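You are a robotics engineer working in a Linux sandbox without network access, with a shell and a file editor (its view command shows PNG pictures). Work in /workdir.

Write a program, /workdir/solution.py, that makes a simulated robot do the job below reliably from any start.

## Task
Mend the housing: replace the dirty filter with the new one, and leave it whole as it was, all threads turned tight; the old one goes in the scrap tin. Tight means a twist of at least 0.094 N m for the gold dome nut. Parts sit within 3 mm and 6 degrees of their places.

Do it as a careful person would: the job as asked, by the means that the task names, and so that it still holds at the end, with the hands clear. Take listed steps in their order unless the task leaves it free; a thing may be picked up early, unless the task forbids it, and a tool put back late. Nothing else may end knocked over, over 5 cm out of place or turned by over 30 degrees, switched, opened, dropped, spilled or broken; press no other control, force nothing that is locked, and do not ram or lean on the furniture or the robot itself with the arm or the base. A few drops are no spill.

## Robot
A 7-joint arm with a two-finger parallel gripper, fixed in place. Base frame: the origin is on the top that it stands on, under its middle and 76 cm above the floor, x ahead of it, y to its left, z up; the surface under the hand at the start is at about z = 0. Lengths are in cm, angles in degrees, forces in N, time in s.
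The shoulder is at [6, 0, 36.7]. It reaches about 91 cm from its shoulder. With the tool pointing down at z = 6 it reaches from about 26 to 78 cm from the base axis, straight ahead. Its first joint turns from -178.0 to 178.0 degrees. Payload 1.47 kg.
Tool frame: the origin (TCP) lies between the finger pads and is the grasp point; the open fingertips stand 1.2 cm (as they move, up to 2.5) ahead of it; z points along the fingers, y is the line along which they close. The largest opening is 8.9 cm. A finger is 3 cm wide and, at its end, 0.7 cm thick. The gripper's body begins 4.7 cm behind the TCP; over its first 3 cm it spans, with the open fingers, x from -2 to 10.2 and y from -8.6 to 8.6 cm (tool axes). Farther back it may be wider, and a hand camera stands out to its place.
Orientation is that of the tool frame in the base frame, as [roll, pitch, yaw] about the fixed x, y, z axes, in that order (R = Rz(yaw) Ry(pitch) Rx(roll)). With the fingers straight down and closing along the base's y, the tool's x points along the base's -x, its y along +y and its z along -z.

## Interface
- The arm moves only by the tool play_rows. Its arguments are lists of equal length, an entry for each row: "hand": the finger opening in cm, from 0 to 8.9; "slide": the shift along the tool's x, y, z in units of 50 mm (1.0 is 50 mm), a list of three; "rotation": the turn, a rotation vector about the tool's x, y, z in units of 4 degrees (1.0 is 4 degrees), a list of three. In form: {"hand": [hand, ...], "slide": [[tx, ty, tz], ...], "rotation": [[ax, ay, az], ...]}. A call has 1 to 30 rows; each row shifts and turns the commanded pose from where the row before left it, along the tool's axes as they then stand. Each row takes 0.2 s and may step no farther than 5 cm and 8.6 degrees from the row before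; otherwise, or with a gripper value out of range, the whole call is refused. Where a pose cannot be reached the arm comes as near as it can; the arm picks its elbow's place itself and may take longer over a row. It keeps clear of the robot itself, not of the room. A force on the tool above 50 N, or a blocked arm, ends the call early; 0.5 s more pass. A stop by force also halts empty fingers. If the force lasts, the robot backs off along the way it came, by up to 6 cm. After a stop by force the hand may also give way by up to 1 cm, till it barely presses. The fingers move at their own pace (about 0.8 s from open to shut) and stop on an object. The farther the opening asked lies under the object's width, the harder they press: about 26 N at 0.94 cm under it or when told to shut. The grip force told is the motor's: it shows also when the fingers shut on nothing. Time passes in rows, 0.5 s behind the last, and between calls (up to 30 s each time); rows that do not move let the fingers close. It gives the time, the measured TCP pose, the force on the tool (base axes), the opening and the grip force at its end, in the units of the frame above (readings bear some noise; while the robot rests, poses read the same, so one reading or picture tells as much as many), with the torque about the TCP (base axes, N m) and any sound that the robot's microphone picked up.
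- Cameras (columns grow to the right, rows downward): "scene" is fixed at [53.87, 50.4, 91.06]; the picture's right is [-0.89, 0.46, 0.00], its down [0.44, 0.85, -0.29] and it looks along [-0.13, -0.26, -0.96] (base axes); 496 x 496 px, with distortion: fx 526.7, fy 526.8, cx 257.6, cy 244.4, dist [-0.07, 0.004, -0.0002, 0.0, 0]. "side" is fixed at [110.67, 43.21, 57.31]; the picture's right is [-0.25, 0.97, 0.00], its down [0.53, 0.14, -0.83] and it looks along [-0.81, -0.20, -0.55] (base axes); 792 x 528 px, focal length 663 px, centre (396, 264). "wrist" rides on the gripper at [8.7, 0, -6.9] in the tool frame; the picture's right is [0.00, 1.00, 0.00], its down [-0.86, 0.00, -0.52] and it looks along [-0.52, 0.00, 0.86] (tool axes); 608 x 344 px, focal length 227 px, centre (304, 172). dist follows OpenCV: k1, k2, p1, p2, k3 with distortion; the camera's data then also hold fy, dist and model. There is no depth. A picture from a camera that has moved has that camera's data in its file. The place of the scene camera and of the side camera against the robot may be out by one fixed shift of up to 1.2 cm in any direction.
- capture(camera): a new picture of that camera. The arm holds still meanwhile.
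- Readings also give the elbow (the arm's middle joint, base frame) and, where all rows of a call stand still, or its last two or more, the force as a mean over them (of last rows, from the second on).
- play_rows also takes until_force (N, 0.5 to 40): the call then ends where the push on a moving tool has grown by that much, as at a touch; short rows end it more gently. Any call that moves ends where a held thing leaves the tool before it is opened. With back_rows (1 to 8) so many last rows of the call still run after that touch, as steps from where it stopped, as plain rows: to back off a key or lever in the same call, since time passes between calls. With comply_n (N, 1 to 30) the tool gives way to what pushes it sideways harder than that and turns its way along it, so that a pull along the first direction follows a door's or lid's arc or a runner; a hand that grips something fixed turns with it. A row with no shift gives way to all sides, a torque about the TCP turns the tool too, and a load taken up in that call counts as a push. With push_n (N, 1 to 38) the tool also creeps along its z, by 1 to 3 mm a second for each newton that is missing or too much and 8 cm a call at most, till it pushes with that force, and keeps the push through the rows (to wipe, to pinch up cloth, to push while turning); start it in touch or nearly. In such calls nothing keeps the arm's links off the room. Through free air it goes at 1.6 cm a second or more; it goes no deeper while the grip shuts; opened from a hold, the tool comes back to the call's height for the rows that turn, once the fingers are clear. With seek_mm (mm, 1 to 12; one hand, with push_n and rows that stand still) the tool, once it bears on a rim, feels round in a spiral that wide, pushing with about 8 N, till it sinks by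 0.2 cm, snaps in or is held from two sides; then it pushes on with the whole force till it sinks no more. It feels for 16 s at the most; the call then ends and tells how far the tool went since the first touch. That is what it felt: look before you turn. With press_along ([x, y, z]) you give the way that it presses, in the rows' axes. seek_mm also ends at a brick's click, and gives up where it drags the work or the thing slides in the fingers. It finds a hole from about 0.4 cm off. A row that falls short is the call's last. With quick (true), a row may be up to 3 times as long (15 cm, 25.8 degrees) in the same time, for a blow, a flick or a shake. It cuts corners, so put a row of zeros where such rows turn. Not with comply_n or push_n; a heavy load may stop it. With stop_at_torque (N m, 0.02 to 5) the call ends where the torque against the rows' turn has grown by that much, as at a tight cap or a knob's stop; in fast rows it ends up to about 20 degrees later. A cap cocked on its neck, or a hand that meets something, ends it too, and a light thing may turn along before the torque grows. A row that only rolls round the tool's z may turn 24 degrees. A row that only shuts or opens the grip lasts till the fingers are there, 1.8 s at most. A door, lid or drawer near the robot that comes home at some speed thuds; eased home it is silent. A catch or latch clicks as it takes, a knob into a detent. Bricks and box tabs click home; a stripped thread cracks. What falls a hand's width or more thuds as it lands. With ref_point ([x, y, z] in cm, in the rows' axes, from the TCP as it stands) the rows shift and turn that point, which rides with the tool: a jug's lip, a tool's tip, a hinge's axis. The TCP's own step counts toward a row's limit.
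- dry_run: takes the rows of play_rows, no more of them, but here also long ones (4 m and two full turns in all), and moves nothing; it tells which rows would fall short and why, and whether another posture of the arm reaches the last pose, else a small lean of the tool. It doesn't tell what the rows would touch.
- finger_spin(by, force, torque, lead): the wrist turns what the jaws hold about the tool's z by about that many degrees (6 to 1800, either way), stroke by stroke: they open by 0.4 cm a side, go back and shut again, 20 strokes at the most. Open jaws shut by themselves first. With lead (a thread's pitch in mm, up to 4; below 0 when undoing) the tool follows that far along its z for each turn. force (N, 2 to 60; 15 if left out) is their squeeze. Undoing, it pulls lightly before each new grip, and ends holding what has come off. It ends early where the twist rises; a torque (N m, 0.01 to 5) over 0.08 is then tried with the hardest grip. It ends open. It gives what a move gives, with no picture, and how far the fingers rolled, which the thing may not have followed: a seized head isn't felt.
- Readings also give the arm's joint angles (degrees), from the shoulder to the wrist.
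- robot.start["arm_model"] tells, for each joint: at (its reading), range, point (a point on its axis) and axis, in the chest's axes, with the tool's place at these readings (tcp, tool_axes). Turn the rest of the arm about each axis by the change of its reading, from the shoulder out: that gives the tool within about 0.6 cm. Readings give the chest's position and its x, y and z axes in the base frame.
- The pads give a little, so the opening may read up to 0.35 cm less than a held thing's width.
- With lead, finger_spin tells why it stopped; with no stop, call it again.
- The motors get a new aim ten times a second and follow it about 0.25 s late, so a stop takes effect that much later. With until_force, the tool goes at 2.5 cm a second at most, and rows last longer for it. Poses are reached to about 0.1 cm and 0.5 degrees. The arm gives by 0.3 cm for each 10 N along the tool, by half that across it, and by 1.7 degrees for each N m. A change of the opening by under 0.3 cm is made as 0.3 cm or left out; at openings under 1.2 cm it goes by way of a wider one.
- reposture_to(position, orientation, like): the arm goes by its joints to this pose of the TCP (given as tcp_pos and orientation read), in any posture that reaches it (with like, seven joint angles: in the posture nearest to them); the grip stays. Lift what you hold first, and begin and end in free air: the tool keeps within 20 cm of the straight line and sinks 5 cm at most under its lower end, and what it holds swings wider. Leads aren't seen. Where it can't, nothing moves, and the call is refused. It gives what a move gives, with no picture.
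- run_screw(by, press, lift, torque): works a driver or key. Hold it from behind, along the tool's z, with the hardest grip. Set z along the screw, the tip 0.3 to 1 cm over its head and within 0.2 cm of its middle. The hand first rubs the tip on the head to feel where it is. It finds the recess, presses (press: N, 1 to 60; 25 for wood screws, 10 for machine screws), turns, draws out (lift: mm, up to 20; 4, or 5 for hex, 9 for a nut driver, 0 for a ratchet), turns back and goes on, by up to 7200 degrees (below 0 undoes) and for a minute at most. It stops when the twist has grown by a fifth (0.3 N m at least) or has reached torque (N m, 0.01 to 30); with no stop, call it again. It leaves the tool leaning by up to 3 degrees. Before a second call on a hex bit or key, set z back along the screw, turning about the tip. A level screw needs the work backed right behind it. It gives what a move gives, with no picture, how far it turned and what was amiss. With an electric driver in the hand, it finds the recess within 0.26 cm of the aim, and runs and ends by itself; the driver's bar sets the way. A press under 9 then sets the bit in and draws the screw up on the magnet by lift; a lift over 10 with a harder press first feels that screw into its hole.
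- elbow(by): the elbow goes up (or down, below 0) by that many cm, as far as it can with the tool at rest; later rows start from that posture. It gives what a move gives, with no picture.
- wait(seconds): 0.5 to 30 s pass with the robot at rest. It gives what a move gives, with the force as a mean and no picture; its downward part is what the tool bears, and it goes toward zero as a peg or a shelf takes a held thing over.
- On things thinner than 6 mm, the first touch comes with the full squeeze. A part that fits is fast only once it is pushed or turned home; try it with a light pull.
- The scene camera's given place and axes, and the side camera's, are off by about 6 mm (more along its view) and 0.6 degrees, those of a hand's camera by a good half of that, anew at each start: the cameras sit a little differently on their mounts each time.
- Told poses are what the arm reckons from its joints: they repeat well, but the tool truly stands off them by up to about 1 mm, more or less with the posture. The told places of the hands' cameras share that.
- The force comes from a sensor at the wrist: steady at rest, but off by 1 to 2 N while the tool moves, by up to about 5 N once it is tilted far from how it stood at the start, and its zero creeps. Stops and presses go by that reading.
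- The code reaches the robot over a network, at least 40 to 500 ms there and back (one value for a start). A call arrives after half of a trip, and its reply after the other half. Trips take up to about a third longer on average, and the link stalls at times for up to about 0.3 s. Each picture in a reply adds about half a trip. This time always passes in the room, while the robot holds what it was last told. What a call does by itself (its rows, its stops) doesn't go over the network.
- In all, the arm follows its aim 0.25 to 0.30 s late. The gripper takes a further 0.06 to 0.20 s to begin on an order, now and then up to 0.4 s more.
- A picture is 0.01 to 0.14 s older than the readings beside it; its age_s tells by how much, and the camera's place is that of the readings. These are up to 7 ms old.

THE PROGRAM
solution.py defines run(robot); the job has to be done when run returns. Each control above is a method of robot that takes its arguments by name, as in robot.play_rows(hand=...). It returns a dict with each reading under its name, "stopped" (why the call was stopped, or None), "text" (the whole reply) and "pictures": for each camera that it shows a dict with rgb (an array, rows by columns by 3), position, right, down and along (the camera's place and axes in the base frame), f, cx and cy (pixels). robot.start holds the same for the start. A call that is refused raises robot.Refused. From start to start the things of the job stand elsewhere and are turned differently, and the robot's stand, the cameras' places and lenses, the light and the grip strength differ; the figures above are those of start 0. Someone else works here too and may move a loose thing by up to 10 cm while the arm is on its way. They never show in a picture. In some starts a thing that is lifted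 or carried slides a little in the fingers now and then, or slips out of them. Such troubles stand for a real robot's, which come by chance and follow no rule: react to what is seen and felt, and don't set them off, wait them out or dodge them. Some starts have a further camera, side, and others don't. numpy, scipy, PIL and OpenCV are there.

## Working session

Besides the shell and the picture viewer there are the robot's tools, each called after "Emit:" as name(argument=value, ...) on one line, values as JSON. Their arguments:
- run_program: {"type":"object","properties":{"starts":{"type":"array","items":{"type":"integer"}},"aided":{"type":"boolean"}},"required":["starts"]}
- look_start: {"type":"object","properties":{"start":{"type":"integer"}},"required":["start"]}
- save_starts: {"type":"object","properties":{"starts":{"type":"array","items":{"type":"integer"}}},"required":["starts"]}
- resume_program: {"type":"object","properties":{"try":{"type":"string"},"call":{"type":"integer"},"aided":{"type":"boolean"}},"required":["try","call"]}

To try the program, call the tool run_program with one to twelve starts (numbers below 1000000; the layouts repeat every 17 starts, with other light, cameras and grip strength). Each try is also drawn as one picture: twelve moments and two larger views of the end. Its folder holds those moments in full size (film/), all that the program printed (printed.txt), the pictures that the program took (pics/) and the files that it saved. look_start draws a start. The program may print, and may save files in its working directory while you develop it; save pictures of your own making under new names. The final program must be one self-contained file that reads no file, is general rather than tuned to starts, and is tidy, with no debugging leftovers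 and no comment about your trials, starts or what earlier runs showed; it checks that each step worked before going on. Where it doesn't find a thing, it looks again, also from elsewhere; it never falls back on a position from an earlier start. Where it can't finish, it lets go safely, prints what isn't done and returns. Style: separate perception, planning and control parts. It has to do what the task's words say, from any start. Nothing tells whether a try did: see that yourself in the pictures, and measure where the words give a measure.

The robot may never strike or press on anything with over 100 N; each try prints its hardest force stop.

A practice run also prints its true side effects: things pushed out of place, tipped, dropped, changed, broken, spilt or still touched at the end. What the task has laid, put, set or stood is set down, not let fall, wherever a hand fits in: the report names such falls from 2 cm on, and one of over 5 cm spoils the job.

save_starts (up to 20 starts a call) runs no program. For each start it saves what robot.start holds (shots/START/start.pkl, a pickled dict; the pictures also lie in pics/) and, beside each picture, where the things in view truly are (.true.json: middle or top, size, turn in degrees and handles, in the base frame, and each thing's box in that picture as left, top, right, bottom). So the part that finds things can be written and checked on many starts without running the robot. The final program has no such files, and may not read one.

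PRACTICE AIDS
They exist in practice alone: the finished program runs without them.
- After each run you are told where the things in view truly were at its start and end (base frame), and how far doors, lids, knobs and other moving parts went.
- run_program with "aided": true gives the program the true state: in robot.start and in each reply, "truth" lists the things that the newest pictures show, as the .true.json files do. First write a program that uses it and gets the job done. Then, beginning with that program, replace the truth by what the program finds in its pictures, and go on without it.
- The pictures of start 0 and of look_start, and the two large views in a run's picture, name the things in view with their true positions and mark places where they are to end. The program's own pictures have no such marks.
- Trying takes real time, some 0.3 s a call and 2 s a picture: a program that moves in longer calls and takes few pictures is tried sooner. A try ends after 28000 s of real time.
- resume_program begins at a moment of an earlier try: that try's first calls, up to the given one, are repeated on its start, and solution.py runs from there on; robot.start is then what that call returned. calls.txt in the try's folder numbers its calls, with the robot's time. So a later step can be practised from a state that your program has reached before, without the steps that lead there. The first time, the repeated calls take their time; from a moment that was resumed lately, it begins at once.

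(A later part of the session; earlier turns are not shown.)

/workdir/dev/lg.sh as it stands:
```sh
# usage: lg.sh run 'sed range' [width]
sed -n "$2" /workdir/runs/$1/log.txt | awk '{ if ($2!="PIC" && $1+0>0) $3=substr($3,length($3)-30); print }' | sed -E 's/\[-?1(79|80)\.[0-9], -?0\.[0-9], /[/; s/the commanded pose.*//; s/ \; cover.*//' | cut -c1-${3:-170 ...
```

View /workdir/v/a.png

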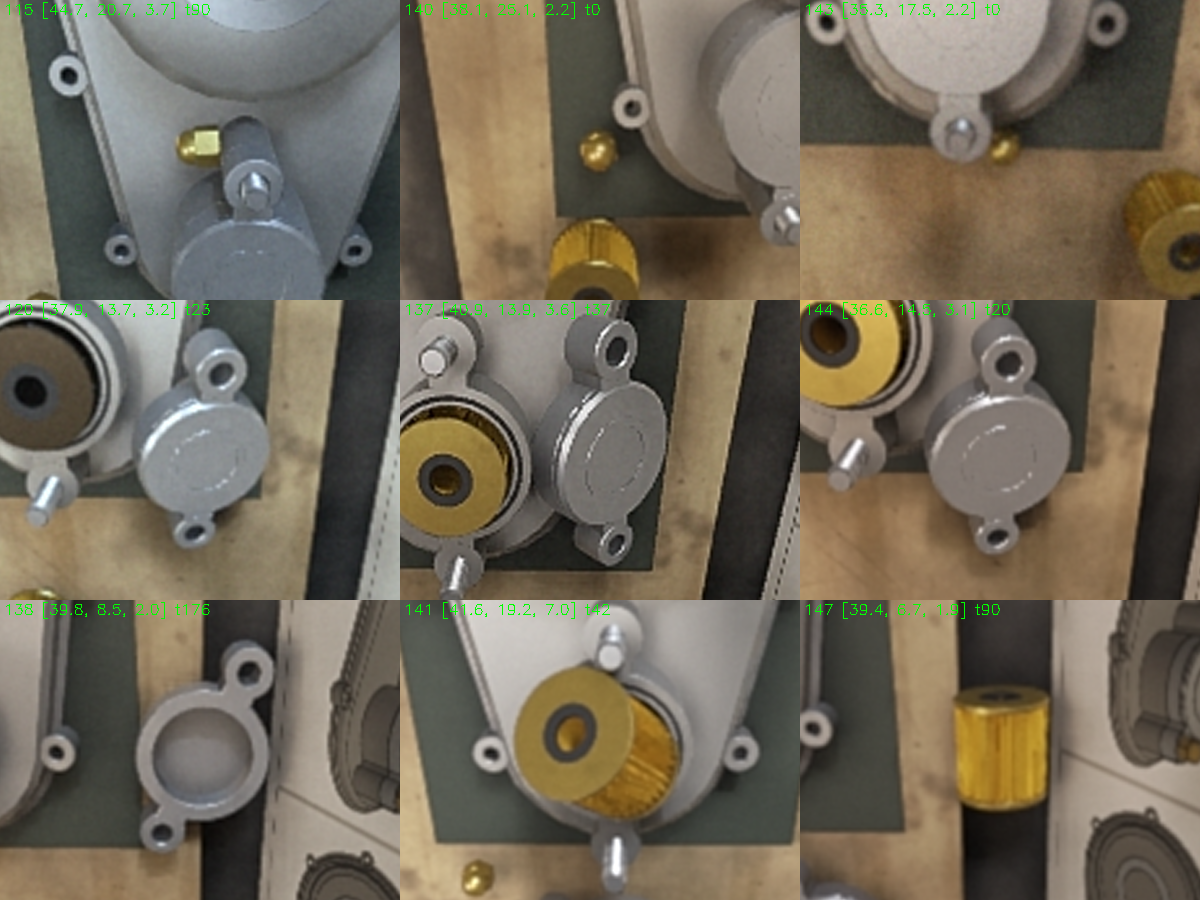

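```bash
cd /workdir && n=$(grep -n "limit at 50" runs/026_start115/log.txt | cut -d: -f1); sh dev/lg.sh 026_start115 "$((n-12)),\$p" 200 | grep -v "fit \|cover (" | sed -E 's/new \[[^;]*; //; s/cap \[[^;]*; //' | cut -c1-230 | head -36; grep -h "out of reach" runs/026_start1{38,49}/log.txt | cut -c1-290
```

```text
203 play k_bench>travel>rise>move>follow 381.6 [43.61, 20.13, 25.56] [0.1] F [-0.1, -0.1, 0.1] T 0.0 w 8.89 g0 J [2, -3, 26, 133, 2, 50, 26]
204 play >check_bench>travel>move>follow 385.1 [40.16, 21.01, 25.56] [90.0] F [-0.2, 0.1, 0.3] T -0.01 w 8.89 g0 J [9, -8, 22, 138, 4, 50, -62]
205 PIC 16 remove>transfer>check_bench>look nut [44.7, 20.7, 3.7] y-175 t90 ; nut [36.3, 27.9, 2.0] y-60 t0
206 play emove>transfer>take>set_fingers 387.7 [40.18, 21.01, 25.56] [89.9] F [0.0, -0.2, 0.2] T -0.01 w 2.85 g0 J [9, -8, 22, 138, 4, 50, -62]
207 play ransfer>take>travel>move>follow 389.0 [44.76, 20.66, 25.6] [91.3] F [-0.1, 0.2, 0.1] T 0.0 w 2.85 g0 J [7, -1, 21, 130, 1, 50, -64]
208 play ransfer>take>travel>move>follow 390.9 [44.75, 20.74, 13.62] [91.3] F [-0.3, 0.5, 0.1] T 0.0 w 2.85 g0 J [6, 15, 22, 135, -11, 31, -56]
209 play emove>transfer>take>move>follow 392.4 [44.62, 20.71, 9.99] [91.3] F [0.0, -0.4, 1.7] T 0.01 w 2.85 g0 J [8, 21, 19, 135, -15, 26, -52] stops so far: 1, the hardest at 50 N | stopped in row 2:
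210 play ve>transfer>recover>set_fingers 393.7 [44.59, 20.73, 9.99] [91.3] F [-0.3, -0.1, 1.2] T 0.01 w 2.85 g0 J [8, 21, 19, 135, -15, 26, -52] stops so far: 1, the hardest at 50 N
211 play ansfer>recover>rise>move>follow 395.4 [44.59, 20.73, 13.7] [91.3] F [-0.1, 0.1, 0.0] T -0.01 w 2.85 g0 J [5, 15, 22, 136, -11, 31, -55] stops so far: 1, the hardest at 50 N
212 play k_bench>travel>rise>move>follow 397.3 [44.65, 20.74, 25.67] [91.3] F [0.1, 0.2, 0.3] T -0.01 w 2.85 g0 J [3, -1, 25, 130, 1, 50, -64] stops so far: 1, the hardest at 50 N
213 play >check_bench>travel>move>follow 398.6 [40.25, 21.15, 25.68] [90.3] F [-0.5, 0.0, -0.4] T 0.01 w 2.85 g0 J [5, -8, 26, 137, 4, 50, -62] stops so far: 1, the hardest at 50 N
214 PIC 17 remove>transfer>recover>check_bench>look nut [44.7, 20.7, 3.7] y-175 t90 ; nut [36.3, 27.9, 2.0] y-60 t0
215 play ansfer>recover>find>set_fingers 401.4 [40.25, 21.09, 25.65] [90.3] F [-0.4, 0.0, 0.0] T 0.0 w 8.89 g0 J [5, -8, 26, 137, 4, 50, -62] stops so far: 1, the hardest at 50 N
216 play look>look_at>travel>move>follow 402.7 [44.8, 19.68, 25.61] [90.3] F [-0.2, 0.2, 0.1] T 0.0 w 8.89 g0 J [3, -1, 24, 131, 0, 51, -64] stops so far: 1, the hardest at 50 N
217 play look>look_at>travel>move>follow 404.9 [44.74, 19.71, 17.67] [90.3] F [0.0, 0.4, 0.2] T 0.0 w 8.89 g0 J [4, 8, 23, 135, -6, 37, -59] stops so far: 1, the hardest at 50 N
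218 PIC 18 ransfer>recover>find>close_look>look_at>look nut [44.7, 20.7, 3.7] y-175 t90 ; nut [36.3, 27.9, 2.0] y-60 t0
219 play look>look_at>travel>move>follow 409.7 [43.7, 20.77, 17.68] [0.4] F [-0.1, 0.2, 0.0] T -0.01 w 8.89 g0 J [12, 7, 16, 136, -3, 37, 30] stops so far: 1, the hardest at 50 N
220 PIC 19 ransfer>recover>find>close_look>look_at>look nut [44.7, 20.7, 3.7] y-175 t90 ; nut [36.3, 27.9, 2.0] y-60 t0
221 play k_bench>travel>rise>move>follow 414.9 [43.75, 20.76, 25.71] [0.3] F [-0.3, -0.1, 0.1] T 0.0 w 8.89 g0 J [12, -2, 17, 132, 1, 51, 28] stops so far: 1, the hardest at 50 N
222 play >check_bench>travel>move>follow 418.4 [40.21, 21.08, 25.67] [90.4] F [-0.4, 0.2, 0.2] T 0.0 w 8.89 g0 J [17, -8, 14, 137, 2, 50, -60] stops so far: 1, the hardest at 50 N
223 PIC 20 remove>transfer>check_bench>look nut [44.7, 20.7, 3.7] y-175 t90 ; nut [36.3, 27.9, 2.0] y-60 t0
224 play emove>transfer>take>set_fingers 421.1 [40.28, 21.1, 25.68] [90.3] F [-0.5, 0.2, 0.3] T 0.0 w 2.85 g0 J [17, -8, 14, 137, 2, 50, -60] stops so far: 1, the hardest at 50 N
225 play ransfer>take>travel>move>follow 422.4 [44.86, 20.75, 25.67] [97.9] F [-0.4, 0.0, -0.2] T 0.0 w 2.85 g0 J [16, 0, 12, 129, 0, 51, -70] stops so far: 1, the hardest at 50 N
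226 play ransfer>take>travel>move>follow 424.3 [44.76, 20.78, 13.71] [97.9] F [-0.1, 0.2, 0.0] T 0.0 w 2.85 g0 J [17, 14, 11, 135, -6, 31, -66] stops so far: 1, the hardest at 50 N
227 play emove>transfer>take>move>follow 425.6 [44.91, 20.78, 9.94] [97.8] F [-1.4, -0.9, 8.8] T 0.01 w 2.89 g2 J [18, 21, 10, 134, -8, 26, -64] stops so far: 1, the hardest at 50 N
228 PIC 21 remove>transfer>take>look nut [44.7, 20.7, 3.7] y-175 t90 ; nut [36.3, 27.9, 2.0] y-60 t0
229 play >reach_round>settle>move>follow 427.4 [45.21, 20.74, 9.85] [94.5] F [-10.1, -7.9, 41.3] T 0.07 w 3.23 g8 J [18, 21, 9, 133, -8, 27, -61] stops so far: 1, the hardest at 50 N
230 play ve>transfer>recover>set_fingers 428.7 [45.2, 20.75, 9.86] [94.5] F [-10.3, -8.3, 40.9] T 0.07 w 3.19 g8 J [18, 21, 9, 133, -8, 27, -61] stops so far: 1, the hardest at 50 N
231 play ansfer>recover>rise>move>follow 430.4 [44.75, 20.68, 11.89] [94.5] F [0.1, -0.1, 0.4] T -0.01 w 2.81 g0 J [17, 17, 10, 135, -7, 28, -62] stops so far: 1, the hardest at 50 N
232 play back_off>set_fingers 432.3 [44.76, 20.69, 11.89] [94.5] F [-0.1, 0.1, 0.0] T 0.0 w 4.41 g0 J [17, 17, 10, 135, -7, 28, -62] stops so far: 1, the hardest at 50 N
233 play back_off>rise>move>follow 435.0 [44.74, 20.7, 25.01] [94.5] F [-0.7, 0.1, 0.3] T -0.01 w 4.41 g0 J [15, 0, 13, 130, 0, 50, -66] stops so far: 1, the hardest at 50 N
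mount [ 0.018  0.037  0.857 -0.    -0.003  0.003]
```

```bash
cd /workdir && wc -l src/*.py && cat src/0_head.py && cat dev/mk.sh && cat dev/inj.py dev/wrap.py
```

```text
  167 src/0_head.py
  349 src/1_see.py
  244 src/2_plan.py
  186 src/3_arm.py
  573 src/4_job.py
 1519 total
"""Replace the oil filter of an engine side cover.

The file has four parts: the shapes of things, perception, planning and control.
Lengths are in cm, angles in degrees, forces in N and torques in N m.
"""
from contextlib import suppress
from dataclasses import dataclass, field, replace
from itertools import chain

import cv2
import numpy as np
from scipy.optimize import least_squares
from scipy.sparse.csgraph import dijkstra
from scipy.spatial.transform import Rotation


# ======================================================================================
# Geometry and the shapes of things
# ======================================================================================

UP = np.array([0.0, 0.0, 1.0])


def turn(axes, degrees):
    return Rotation.from_euler(axes, degrees, degrees=True).as_matrix()


def wrap(angle, period=360.0):
    return (angle + period / 2) % period - period / 2


def azimuth(vector):
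    return float(np.degrees(np.arctan2(vector[1], vector[0])))


def at_height(point, z):
    return np.array([point[0], point[1], z], float)


def apart(a, b):
    """Distance seen from above."""
    return np.linalg.norm(np.asarray(a)[..., :2] - np.asarray(b)[..., :2], axis=-1)


def ring(radius, z, count=32, x=0.0, phase=0.0):
    angles = np.radians(phase) + np.arange(count) * 2 * np.pi / count
    return np.c_[x + radius * np.cos(angles), radius * np.sin(angles), np.full(count, z)]


def level_grid(centre, half, step):
    """A square of points on a level plane; rows run along y and columns along x."""
    count = int(round(half / step))
    x, y = np.meshgrid(*[np.arange(-count, count + 1) * step] * 2)
    return centre + np.stack([x, y, 0 * x], -1)


def hand_axes(heading, pitch=0.0):
    """The tool pointing down, its camera toward `heading` and raised by `pitch`."""
    return turn("z", heading) @ np.diag([1.0, -1.0, -1.0]) @ turn("y", pitch)


def heading_of(R):
    return azimuth(R[:, 1]) + 90


@dataclass
class Pose:
    p: np.ndarray
    R: np.ndarray = field(default_factory=lambda: np.eye(3))

    def __call__(self, points):
        return np.asarray(points, float) @ self.R.T + self.p

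    def __matmul__(self, other):
        return Pose(self(other.p), self.R @ other.R)

    def inverse(self):
        return Pose(-self.R.T @ self.p, self.R.T)

    def shifted(self, vector):
        return Pose(self.p + vector, self.R)

    @property
    def yaw(self):
        return azimuth(self.R[:, 0])

    @property
    def tilt(self):
        return float(np.degrees(np.arccos(np.clip(self.R[2, 2], -1, 1))))


@dataclass
class Slab:
    """A level rectangle: the pose of its middle and half of its sides."""
    pose: Pose
    half: np.ndarray

    def inset(self, points):
        """How far points lie inside it, seen from above."""
        return np.min(self.half - np.abs(self.pose.inverse()(points)[..., :2]), -1)


@dataclass
class Shape:
    """A part, with its origin in its middle and its z along its axis. It is gripped along y."""
    name: str
    solids: list          # the corner points of each convex piece
    circles: list         # (x, z, radius) of the round edges on its top
    footprint: list       # (x, radius) of discs that cover it from above
    colour: str
    height: float
    width: float          # between the fingers
    opening: float        # of the fingers that go round it
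    hang: float           # of its middle under the TCP when it is held upright
    side_hang: float      # the same when it is held lying
    period: float         # the turn after which it can be gripped the same way; 0 if round
    held_support: float   # the least edge support with which it shows between the fingers

    @property
    def corners(self):
        return np.vstack(self.solids)


# The cover's frame has its origin on the bore's axis, level with the tops of the seven
# bolt bosses, and its x toward the big dome.
BOSSES = np.array([(-1.2, 4.83, 0), (-1.2, -4.83, 0), (5.79, 6.21, 0), (5.79, -6.21, 0),
                   (14.0, 5.52, 0), (14.0, -5.52, 0), (16.8, 0, 0)])
BOSS_HOLE, BOSS_RADIUS = 0.33, 0.65
STUDS = (-3.6, 3.6)
THREAD_PITCH = 0.125
NUT_TRAVEL = 0.7           # from its seat to the tip of the stud

# Heights in the cover's frame.
BENCH_Z, BOARD_Z, MAT_Z, PLATE_Z = -2.72, -1.52, -1.32, 0.1
TIN_FLOOR_Z, TIN_RIM_Z = -1.12, 1.48
BORE_FLOOR_Z, CAP_SEAT_Z, NUT_SEAT_Z, CAP_TOP_Z, STUD_TOP_Z = 0.28, 3.08, 4.68, 4.73, 5.58

# The cover as upright cylinders: (x, y, top, radius).
COVER_BULK = np.array(
    [(x, 0, STUD_TOP_Z, 0.45) for x in STUDS] + [(x, 0, CAP_SEAT_Z, 0.9) for x in STUDS]
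    + [(0, 0, CAP_SEAT_Z, 2.6), (10.6, 0, 1.8, 5.3), (10.6, 0, 2.8, 4.2)]
    + [(x, 0, PLATE_Z, 4.5 + 0.15 * x) for x in np.linspace(0, 10.6, 5)]
    + [(*boss, BOSS_RADIUS) for boss in BOSSES])
DOME_TINT = np.array([1.05, 1.0, 0.96])
MAT_MIDDLE, MAT_HALF = np.array([5.7, 0, MAT_Z]), np.array([11.4, 7.5])
BOARD_HALF = np.array([25.5, 11.5])

NUT = Shape(
    "nut",
    [np.vstack([ring(0.73, -0.8, 6, phase=30), ring(0.73, 0.05, 6, phase=30)]
               + [ring(0.61 * np.cos(a), 0.18 + 0.61 * np.sin(a), 16)
                  for a in np.radians([0, 22, 44, 66, 85])])],
    [], [(0, 0.8)], "gold",
    height=1.6, width=1.3, opening=2.8, hang=1.95, side_hang=2.1, period=60, held_support=0.28)
CAP = Shape(
    "cap",
    [np.vstack([ring(2.58, -0.8, 48), ring(2.58, 0.58, 48), ring(2.44, 0.85, 48)])]
    + [np.vstack([ring(0.89, -0.8, 24, x), ring(0.89, 0.79, 24, x)]) for x in STUDS],
    [(x, 0.79, r) for x in STUDS for r in (0.445, 0.89)], [(0, 2.6)] + [(x, 0.9) for x in STUDS],
    "grey",
    height=1.6, width=5.2, opening=7.0, hang=1.65, side_hang=0.0, period=180, held_support=0.2)
NEW_FILTER = Shape(
    "new filter", [np.vstack([ring(1.85, -2.0, 48), ring(1.85, 2.0, 48)])],
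    [(0, 2.0, 1.85), (0, 2.02, 0.84)], [(0, 1.9)], "gold",
    height=4.0, width=3.8, opening=5.5, hang=3.4, side_hang=1.2, period=0, held_support=0.42)
OLD_FILTER = replace(NEW_FILTER, name="dirty filter", colour="dark")

cd /workdir
if [ "$1" = final ]; then cat src/*.py > solution.py
elif [ "$1" = inj ]; then cat src/*.py dev/wrap.py dev/inj.py > solution.py; echo "P_DROP, P_LAY = $2, $3" >> solution.py
else cat src/*.py dev/wrap.py > solution.py; fi
python3 -m py_compile solution.py && wc -l solution.py

# ---- development fault injection ----
_carry0 = Job.carry; _INJ = {'seen': set()}
def _carry(self, part, tool):
    arm, place = self.arm, self.place
    if 'rng' not in _INJ: _INJ['rng'] = np.random.default_rng(int(arm.robot.start['pictures']['wrist']['rgb'].sum()))
    rng = _INJ['rng']; names = [f.function for f in _in.stack(0)]
    step = next(n for n in names if n in ('remove', 'discard', 'fit', 'fasten'))
    key = (id(part), step)
    if key in _INJ['seen'] or 'recover' in names or 'stand_up' in names: return _carry0(self, part, tool)
    _INJ['seen'].add(key); u = rng.random()
    if u > P_DROP: return _carry0(self, part, tool)
    if part.shape is not CAP and rng.random() < P_LAY:
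        t = plan_parking(place, part, self.held, place.cover([rng.uniform(-18, 5), rng.uniform(-8, 8), 0]), 62)
        _carry0(self, part, t.shifted(2.5 * UP)); arm.move(t.shifted(0.6 * UP), 0.9); print('INJ lay', step, part.shape.name, t.p.round(1))
        arm.set_fingers(part.shape.opening); arm.move(arm.aim @ Pose(-4 * UP)); arm.move(Pose(arm.aim.p + 3 * UP, hand_axes(arm.heading)))
    else:
        route = plan_route(place, part, self.held, arm.aim.p, tool.p)
        arm.rise(route[0, 2], CARRY_STEP); route[-1, 2] = max(route[-1, 2], tool.p[2] + 0.5)
        w = 0.3 + np.maximum(route[:, 2] - route[:, 2].min(), 0) / 3
        k = rng.choice(len(route), p=w / w.sum()) + 1
        arm.follow(route[:k], arm.aim.R, CARRY_STEP); print('INJ drop', step, part.shape.name, route[k - 1].round(1))
        arm.set_fingers(part.shape.opening)
    _say('INJ', step, part.shape.name)
    arm.set_fingers(max(0, part.shape.width - 1.3)); arm.load = part.shape; arm.check_load()
    raise Lost('injected')
Job.carry = _carry


# ---- development logger ----
import pickle as _pk, inspect as _in, traceback as _tb
_LOG = open('log.txt', 'w'); _SH = []
def _say(*a): print(*a, file=_LOG, flush=True)
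def _who(): return '>'.join(f.function for f in _in.stack(0)[2:9][::-1] if f.function not in ('<lambda>', 'run', '_run0', 'play', '<module>', 'g','call','_run_code','_run_module_as_main'))[-44:]
class _R:
    def __init__(s, r): s.r = r; s.start = r.start; s.Refused = r.Refused; s.n = 0; s.last = r.start
    def __getattr__(s, k):
        def call(**kw):
            rep = getattr(s.r, k)(**kw); s.n += 1
            if k == 'capture':
                rep['tcp'] = s.last; rep['tag'] = _who(); rep['mount'] = _JOB[0].eyes.mount.copy(); _SH.append(rep)
                _say(s.n, 'PIC', len(_SH) - 1, _who(), ' ; '.join(f"{t['name'].split()[-1] if 'filter' not in t['name'][-6:] else t['name'][:3]} {t['centre']} y{t['yaw']:.0f} t{t['tilt']}" for t in rep.get('truth') or [] if any(n in t['name'] for n in ('nut', 'cap', 'new', 'dirty', 'side cover'))))
            else:
                s.last = rep
                ex = ' | '.join(l for l in rep['text'].split('\n') if l.split(':')[0] not in ('t','tcp_pos','orientation','wrist_force','ft_torque','width','grasp_force','joint angles','elbow','chest position','chest axes','mean force') and 'joints allow' not in l)
                _say(s.n, k[:4], _who(), rep['t'], rep['tcp_pos'], rep['orientation'], 'F', rep['wrist_force'], 'T', rep['ft_torque'][2], 'w', rep['width'], f"g{rep['grasp_force']:.0f}", 'J', [round(j) for j in rep['joint angles']], ex[:200])
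            return rep
        return call
_JOB = []
_init0 = Job.__init__
def _init(s, r): _init0(s, r); _JOB.append(s)
Job.__init__ = _init
_fit0 = fit_part
def fit_part(shape, views, guess, *a, **k):
    r = _fit0(shape, views, guess, *a, **k); _say('   fit', shape.name, len(views), round(r[0], 2), r[1].p.round(2), 'y', round(r[1].yaw, 1), 't', round(r[1].tilt, 1), 'from', guess.p.round(2)); return r
_tc0 = track_cover
def track_cover(*a, **k):
    r = _tc0(*a, **k); _say('   cover', r and (r.p.round(2), round(r.yaw, 2))); return r
_run0 = run
def run(robot):
    try: _run0(_R(robot))
    except Exception: print(_tb.format_exc())
    _pk.dump(_SH, open('shots.pkl', 'wb')); j = _JOB[0]; _say('mount', j.eyes.mount.round(3))
```

```bash
cd /workdir && cat src/1_see.py
```

```text
# ======================================================================================
# Perception
# ======================================================================================

class View:
    """A picture and its camera; `mount` corrects the camera's told pose, `gains` its colours."""

    def __init__(self, picture, mount=np.zeros(6), gains=np.ones(3)):
        self.picture = picture
        self.rgb = (picture["rgb"] * gains).astype(np.float32)
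        red, green, blue = np.moveaxis(self.rgb, 2, 0)
        light = (red + green + blue) / 3
        # Lightness, goldness (about nil on wood) and redness, for the light around each pixel.
        self.colour = np.dstack([light, 2.5 * (0.73 * green - blue), 1.5 * (red - green)])
        self.colour /= cv2.GaussianBlur(light, (0, 0), 8)[..., None] + 20
        self.remount(mount)

    def remount(self, mount):
        axes = np.array([self.picture[k] for k in ("right", "down", "along")], float).T
        told = Pose(np.array(self.picture["position"], float), Rotation.from_matrix(axes).as_matrix())
        self.camera = told @ Pose(mount[:3], Rotation.from_rotvec(mount[3:]).as_matrix())

    def project(self, points):
        pic = self.picture
        local = (points - self.camera.p) @ self.camera.R
        depth = np.maximum(local[..., 2], 1e-3)
        x, y = local[..., 0] / depth, local[..., 1] / depth
        if pic.get("dist") is not None:
            k1, k2, p1, p2, k3 = pic["dist"]
            r2 = np.minimum(x * x + y * y, 1.5)
            gain = 1 + r2 * (k1 + r2 * (k2 + r2 * k3))
            x, y = (x * gain + 2 * p1 * x * y + p2 * (r2 + 2 * x * x),
                    y * gain + 2 * p2 * x * y + p1 * (r2 + 2 * y * y))
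        return np.stack([pic["cx"] - 0.5 + pic["f"] * x,
                         pic["cy"] - 0.5 + pic.get("fy", pic["f"]) * y], -1)

    def shows(self, points, margin=0):
        pixels = self.project(points)
        size = np.array(self.rgb.shape[1::-1])
        return np.all((pixels >= margin) & (pixels <= size - 1 - margin), -1)

    def sample(self, points, image):
        return read_pixels(image, self.project(points))


def read_pixels(image, pixels):
    pixels = np.clip(pixels, -10, 10000).astype(np.float32)
    return cv2.remap(image, pixels[..., 0], pixels[..., 1], cv2.INTER_LINEAR,
                     borderMode=cv2.BORDER_REPLICATE)


# ---- The cover, by its bolt bosses ---------------------------------------------------

def boss_likeness(view, grid, step):
    """How much each point of a level grid looks like the middle of a boss."""
    r = np.linalg.norm(level_grid(np.zeros(3), 0.88, step), axis=-1)
    soft = max(0.08, 1.5 * step)
    template = (np.clip((r - BOSS_HOLE) / soft + 0.5, 0, 1)
                * np.clip((BOSS_RADIUS - r) / soft + 0.5, 0, 1))
    mask = (r < 0.84).astype(np.float32)
    template = ((template - template[mask > 0].mean()) * mask).astype(np.float32)
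    grey = view.sample(grid, view.rgb.mean(2))
    mean = cv2.filter2D(grey, -1, mask / mask.sum())
    variance = cv2.filter2D(grey * grey, -1, mask / mask.sum()) - mean * mean
    likeness = cv2.filter2D(grey, -1, template / np.linalg.norm(template))
    return likeness / np.sqrt((np.maximum(variance, 0) + 36) * mask.sum()) * view.shows(grid, 3)


def search_cover(view, centre, half):
    """The best place for the pattern of bosses in a square, as (score, pose)."""
    grid = level_grid(centre, half, 0.1)
    likeness = np.maximum(boss_likeness(view, grid, 0.1), 0)
    likeness = cv2.blur(cv2.dilate(likeness, np.ones((5, 5))), (3, 3))[::2, ::2]
    grid, pad, size = grid[::2, ::2], 60, len(likeness)
    padded = np.pad(likeness, pad)
    middle = np.array([8.0, 0, 0])
    best = (0.0, None)
    for yaw in np.arange(-180, 180, 1.5):
        R = turn("z", yaw)
        shifts = np.rint((BOSSES - middle) @ R.T / 0.2).astype(int) + pad
        total = sum(padded[j:j + size, i:i + size] for i, j, _ in shifts) / len(BOSSES)
        if total.max() > best[0]:
            cell = np.unravel_index(total.argmax(), total.shape)
            best = (float(total.max()), Pose(grid[cell] - R @ middle, R))
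    return best


def sight_bosses(view, cover, reach):
    """(boss, pixel) for each boss that shows within `reach` of where it is expected."""
    step, rim, sightings = 0.04, 22, []
    for boss in BOSSES:
        if not view.shows(cover(boss), 12):
            continue
        grid = level_grid(cover(boss), reach + rim * step, step)
        likeness = boss_likeness(view, grid, step)[rim:-rim, rim:-rim]
        j, i = np.unravel_index(likeness.argmax(), likeness.shape)
        if likeness[j, i] < 0.62 or min(i, j) == 0 or max(i, j) == len(likeness) - 1:
            continue
        fine = [0.5 * (a - c) / (a - 2 * b + c - 1e-9)
                for a, b, c in (likeness[j, i - 1:i + 2], likeness[j - 1:j + 2, i])]
        sightings.append((boss, view.project(grid[j + rim, i + rim] + step * np.r_[fine, 0])))
    return sightings


def track_cover(view, cover, reach=0.7):
    """The cover's pose from one calibrated view, or None if too few bosses agree."""
    sightings = sight_bosses(view, cover, reach)
    if len(sightings) < 3:
        return None
    bosses, pixels = map(np.array, zip(*sightings))

    def pose(x):
        return Pose(at_height(x, cover.p[2]), turn("z", x[2]))

    fit = least_squares(lambda x: (view.project(pose(x)(bosses)) - pixels).ravel(),
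                        [*cover.p[:2], cover.yaw], loss="soft_l1", f_scale=0.3)
    agreeing = np.linalg.norm(fit.fun.reshape(-1, 2), axis=1) < 1.0
    return pose(fit.x) if agreeing.sum() >= 3 else None


def calibrate(views, cover):
    """The hand camera's mount and the cover's pose that explain all views, or None."""
    def pose(x):
        return Pose(x[6:9], turn("z", x[9]))

    def misses(x, sightings):
        rows = []
        for view, seen in zip(views, sightings):
            view.remount(x[:6])
            rows += [view.project(pose(x)(boss)) - pixel for boss, pixel in seen]
        return np.concatenate(rows + [x[:3] * 0.3, x[3:6] * 15])

    x = np.r_[np.zeros(6), cover.p, cover.yaw]
    for reach in (1.3, 0.6, 0.3):
        sightings = [sight_bosses(view, pose(x), reach) for view in views]
        if sum(map(len, sightings)) < 2.5 * len(views):
            return None
        x = least_squares(misses, x, args=(sightings,), loss="soft_l1", f_scale=0.3).x
        misses(x, sightings)
    confirmed = sum(len(seen) >= 2 for seen in sightings)
    return (x[:6], pose(x)) if confirmed >= len(views) - 1 else None


def colour_gains(view, cover):
    """What takes the colour cast out of the camera's pictures, judged by the cover's grey dome."""
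    dome = cover(np.vstack([ring(radius, 2.7, x=10.6) for radius in (1.5, 2.5, 3.5)]))
    seen = np.median(view.sample(dome[None], view.rgb)[0], axis=0) + 1
    return DOME_TINT * seen[1] / seen


# ---- Loose parts, by their edges -----------------------------------------------------

def visible_edges(shape, pose, view):
    """Points on the part's edges in its own frame: places, tangents, and which are outline."""
    flat = [view.project(pose(solid)).astype(np.float32) for solid in shape.solids]
    hulls = [cv2.convexHull(f, returnPoints=False).ravel() for f in flat]
    places, tangents = [], []
    for k, (solid, hull) in enumerate(zip(shape.solids, hulls)):
        corners = solid[np.r_[hull, hull[0]]]
        run = np.r_[0, np.cumsum(np.linalg.norm(np.diff(flat[k][np.r_[hull, hull[0]]], axis=0), axis=1))]
        count = int(np.clip(run[-1] / 3, 30, 80))
        for s in (np.arange(count) + 0.5) * run[-1] / count:
            i = min(np.searchsorted(run, s) - 1, len(hull) - 1)
            side = corners[i + 1] - corners[i]
            place = corners[i] + side * (s - run[i]) / (run[i + 1] - run[i] + 1e-9)
            pixel = tuple(map(float, view.project(pose(place))))
            if all(cv2.pointPolygonTest(flat[m][hulls[m]], pixel, False) < 0
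                   for m in range(len(flat)) if m != k):
                places.append(place)
                tangents.append(side / np.linalg.norm(side))
    outline = len(places)
    eye = pose.inverse()(view.camera.p)
    for x, z, radius in shape.circles:
        if eye[2] - z > 0.15 * np.linalg.norm(eye):
            places += list(ring(radius, z, 20, x))
            tangents += list(ring(1, 0, 20, phase=90))
    return np.array(places), np.array(tangents), np.arange(len(places)) < outline


def edge_support(shape, edges, view, image, span, places, rotations):
    """For each of many poses, how well the picture's edges follow the part's (0 to 1)."""
    points, tangents, outline = edges
    world = points @ rotations.transpose(0, 2, 1) + places[:, None]
    pixels = view.project(world)
    along = view.project(world + 0.05 * tangents @ rotations.transpose(0, 2, 1)) - pixels
    along *= span / (np.linalg.norm(along, axis=-1, keepdims=True) + 1e-9)
    outward = np.stack([along[..., 1], -along[..., 0]], -1)
    step = read_pixels(image, pixels - outward) - read_pixels(image, pixels + outward)
    drift = read_pixels(image, pixels - along) - read_pixels(image, pixels + along)
    strength = np.linalg.norm(step, axis=-1) - np.linalg.norm(drift, axis=-1)
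    if shape.colour == "gold":
        strength = np.where(outline, step[..., 1] + 0.3 * strength, strength)
    return np.mean(strength / (np.abs(strength) + 0.3), axis=1)


def fit_part(shape, views, guess, shift, twist, frame=np.eye(3), rounds=12):
    """Refine a part's pose till its edges lie on those in the pictures: (support, pose).

    `shift` and `twist` tell how far off the guess may be along and about the axes of `frame`.
    """
    random = np.random.default_rng(0)
    spread = np.r_[shift, np.radians(twist)]
    free = spread > 0
    mean, scatter = np.zeros(free.sum()), np.eye(free.sum())

    def poses(samples):
        offsets = np.zeros((len(samples), 6))
        offsets[:, free] = samples * spread[free]
        return (guess.p + offsets[:, :3] @ frame.T,
                Rotation.from_rotvec(offsets[:, 3:] @ frame.T).as_matrix() @ guess.R)

    def best_pose():
        places, rotations = poses(mean[None])
        return Pose(places[0], rotations[0])

    for index in range(rounds):
        if index % 3 == 0:
            blur, span = (1.6, 2.2) if index == 0 else (0.7, 1.1)
            looks = [(visible_edges(shape, best_pose(), view), view,
                      cv2.GaussianBlur(view.colour, (0, 0), blur), span) for view in views]
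        samples = random.multivariate_normal(mean, scatter, 100 * free.sum())
        support = np.mean([edge_support(shape, *look, *poses(samples)) for look in looks], axis=0)
        elite = samples[np.argsort(0.004 * (samples ** 2).sum(1) - support)[:len(samples) // 12]]
        mean, scatter = elite.mean(0), 0.25 * scatter + np.cov(elite.T)
    support = np.mean([edge_support(shape, *look, *poses(mean[None])) for look in looks])
    return float(support), best_pose()


def has_colour(shape, rgb):
    red, green, blue = np.moveaxis(rgb + 2, -1, 0)
    if shape.colour == "gold":
        return (blue < 0.62 * green) & (green > 0.6 * red)
    if shape.colour == "grey":
        return (blue > 0.8 * red) & (green > 65)
    return (green < 85) & (red < 1.7 * green) & (red > green)


def colour_share(shape, view, points):
    """The share of the points at which the picture has the part's colour."""
    return float(has_colour(shape, view.sample(points[None], view.rgb)).mean())


def lying(heading):
    """A part on its side, with its top end toward `heading`."""
    return turn("yz", [90, heading])


def resting(shape, pose, floor):
    """A part's pose once it has come to rest, upright or on its side, at that height."""
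    if pose.tilt < 45:
        return Pose(at_height(pose.p, floor + shape.height / 2), turn("z", pose.yaw))
    return Pose(at_height(pose.p, floor + shape.width / 2), lying(azimuth(pose.R[:, 2])))


def search_part(shape, view, centre, half, ground, keep=4):
    """The likeliest poses of a part that rests on `ground(points)` near `centre`."""
    step = 0.15 if shape is NUT else 0.3
    ways = [(turn("z", yaw), shape.height / 2) for yaw in np.arange(0, shape.period or 1, 15)]
    if shape is not CAP:
        ways += [(lying(heading), shape.width / 2) for heading in range(0, 360, 20)]
    floor = level_grid(centre, half, step)
    floor[..., 2] = ground(floor)
    coloured = has_colour(shape, cv2.GaussianBlur(view.rgb, (0, 0), 1.0)).astype(np.float32)
    image = cv2.GaussianBlur(view.colour, (0, 0), 1.4)
    found = []
    for R, height in ways:
        grid = floor + height * UP
        share = cv2.blur(view.sample(grid, coloured), (int(0.7 * shape.width / step) | 1,) * 2)
        places = grid[(share > 0.55) & view.shows(grid, 5)]
        tiles = np.floor(places[:, 0] / 8) * 1000 + np.floor(places[:, 1] / 8)
        for tile in np.unique(tiles):
            batch = places[tiles == tile]
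            edges = [e[::2] for e in visible_edges(shape, Pose(batch.mean(0), R), view)]
            support = edge_support(shape, edges, view, image, 2.0, batch, R[None])
            found += [(support[i], Pose(batch[i], R)) for i in np.argsort(-support)[:30]]
    chosen = []
    for _, pose in sorted(found, key=lambda entry: -entry[0]):
        if not any(apart(pose.p, other.p) < shape.width and pose.R[:, 2] @ other.R[:, 2] > 0.5
                   for other in chosen):
            chosen.append(pose)
            if len(chosen) == keep:
                break
    return chosen


def fit_loose_part(shape, views, guess, ground):
    """(support, pose) of a part seen from several sides; one that rests flat is put flat."""
    support, pose = fit_part(shape, views, guess, (0.4, 0.4, 0.6), (9, 9, 10))
    flat = resting(shape, pose, ground(pose.p))
    gap, likeness = abs(flat.p[2] - pose.p[2]), flat.R[:, 2] @ pose.R[:, 2]
    if gap < 0.6 and likeness > 0.93:
        flat_support, flat = fit_part(shape, views, flat, (0.3, 0.3, 0), (0, 0, 8))
        if flat_support > support - 0.05 or (gap < 0.25 and likeness > 0.995):
            return max(support, flat_support), flat
    return support, pose


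def filter_in_bore(shape, view, seat):
    """Whether the top of that filter shows where it stands out of the bore."""
    top = replace(shape, solids=[np.vstack([ring(1.85, 1.6, 48), ring(1.85, 2.0, 48)])])
    support, pose = fit_part(top, [view], seat, (0.2, 0.2, 0), (0, 0, 0))
    return support > 0.25 and colour_share(shape, view, pose(ring(1.35, 2.0))) > 0.6


def top_end_by_grommet(view, pose):
    """The new filter's pose with its z toward the end that has the black rubber ring."""
    flipped = pose @ Pose(np.zeros(3), turn("x", 180))
    near, far = (pose, flipped) if pose.inverse()(view.camera.p)[2] > 0 else (flipped, pose)
    return near if colour_share(NEW_FILTER, view, near(ring(0.66, 2.02))) < 0.5 else far


# ---- The board and the tin, by their colours -----------------------------------------

def largest_slab(mask, grid, yaw):
    """The rectangle round the biggest patch of a mask, its x nearest to `yaw`; or None."""
    mask = cv2.morphologyEx(mask.astype(np.uint8), cv2.MORPH_OPEN, np.ones((3, 3)))
    count, labels, stats, _ = cv2.connectedComponentsWithStats(mask)
    if count < 2:
        return None
    points = grid[labels == 1 + stats[1:, cv2.CC_STAT_AREA].argmax()]
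    R = turn("z", yaw + wrap(cv2.minAreaRect(points[:, :2].astype(np.float32))[2] - yaw, 90))
    low, high = (points @ R).min(0), (points @ R).max(0)
    return Slab(Pose(R @ (low + high) / 2, R), (high - low)[:2] / 2)


def find_tin(view, cover):
    """The rim of the red tin, or None."""
    grid = level_grid(cover([8, 0, TIN_RIM_Z]), 40, 0.2)
    red, green, _ = np.moveaxis(view.sample(grid, view.rgb), -1, 0)
    tin = largest_slab((red > 1.7 * green + 8) & view.shows(grid), grid, cover.yaw)
    return tin if tin and 4 < tin.half.min() and tin.half.max() < 7 else None


def find_board(view, cover):
    """The top of the wooden board that the cover lies on, or None."""
    middle = cover([4, 0, BOARD_Z])
    grid = level_grid(middle, 38, 0.25)
    rgb = view.sample(grid, cv2.GaussianBlur(view.rgb, (0, 0), 1.0)) + 2
    warmth = np.log(rgb[..., 0] / rgb[..., 2])
    wooden = (warmth > 0.3) & (rgb[..., 1] > 0.65 * rgb[..., 0]) & view.shows(grid)
    near = wooden & (apart(grid, middle) < 14)
    if near.sum() < 200:
        return None
    wooden &= warmth > np.median(warmth[near]) - 0.11
    wooden &= rgb[..., 1] > 0.68 * np.median(rgb[near][:, 1])
    board = largest_slab(wooden, grid, cover.yaw)
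    return board if board and np.abs(board.half - BOARD_HALF).max() < 2.5 else None
```

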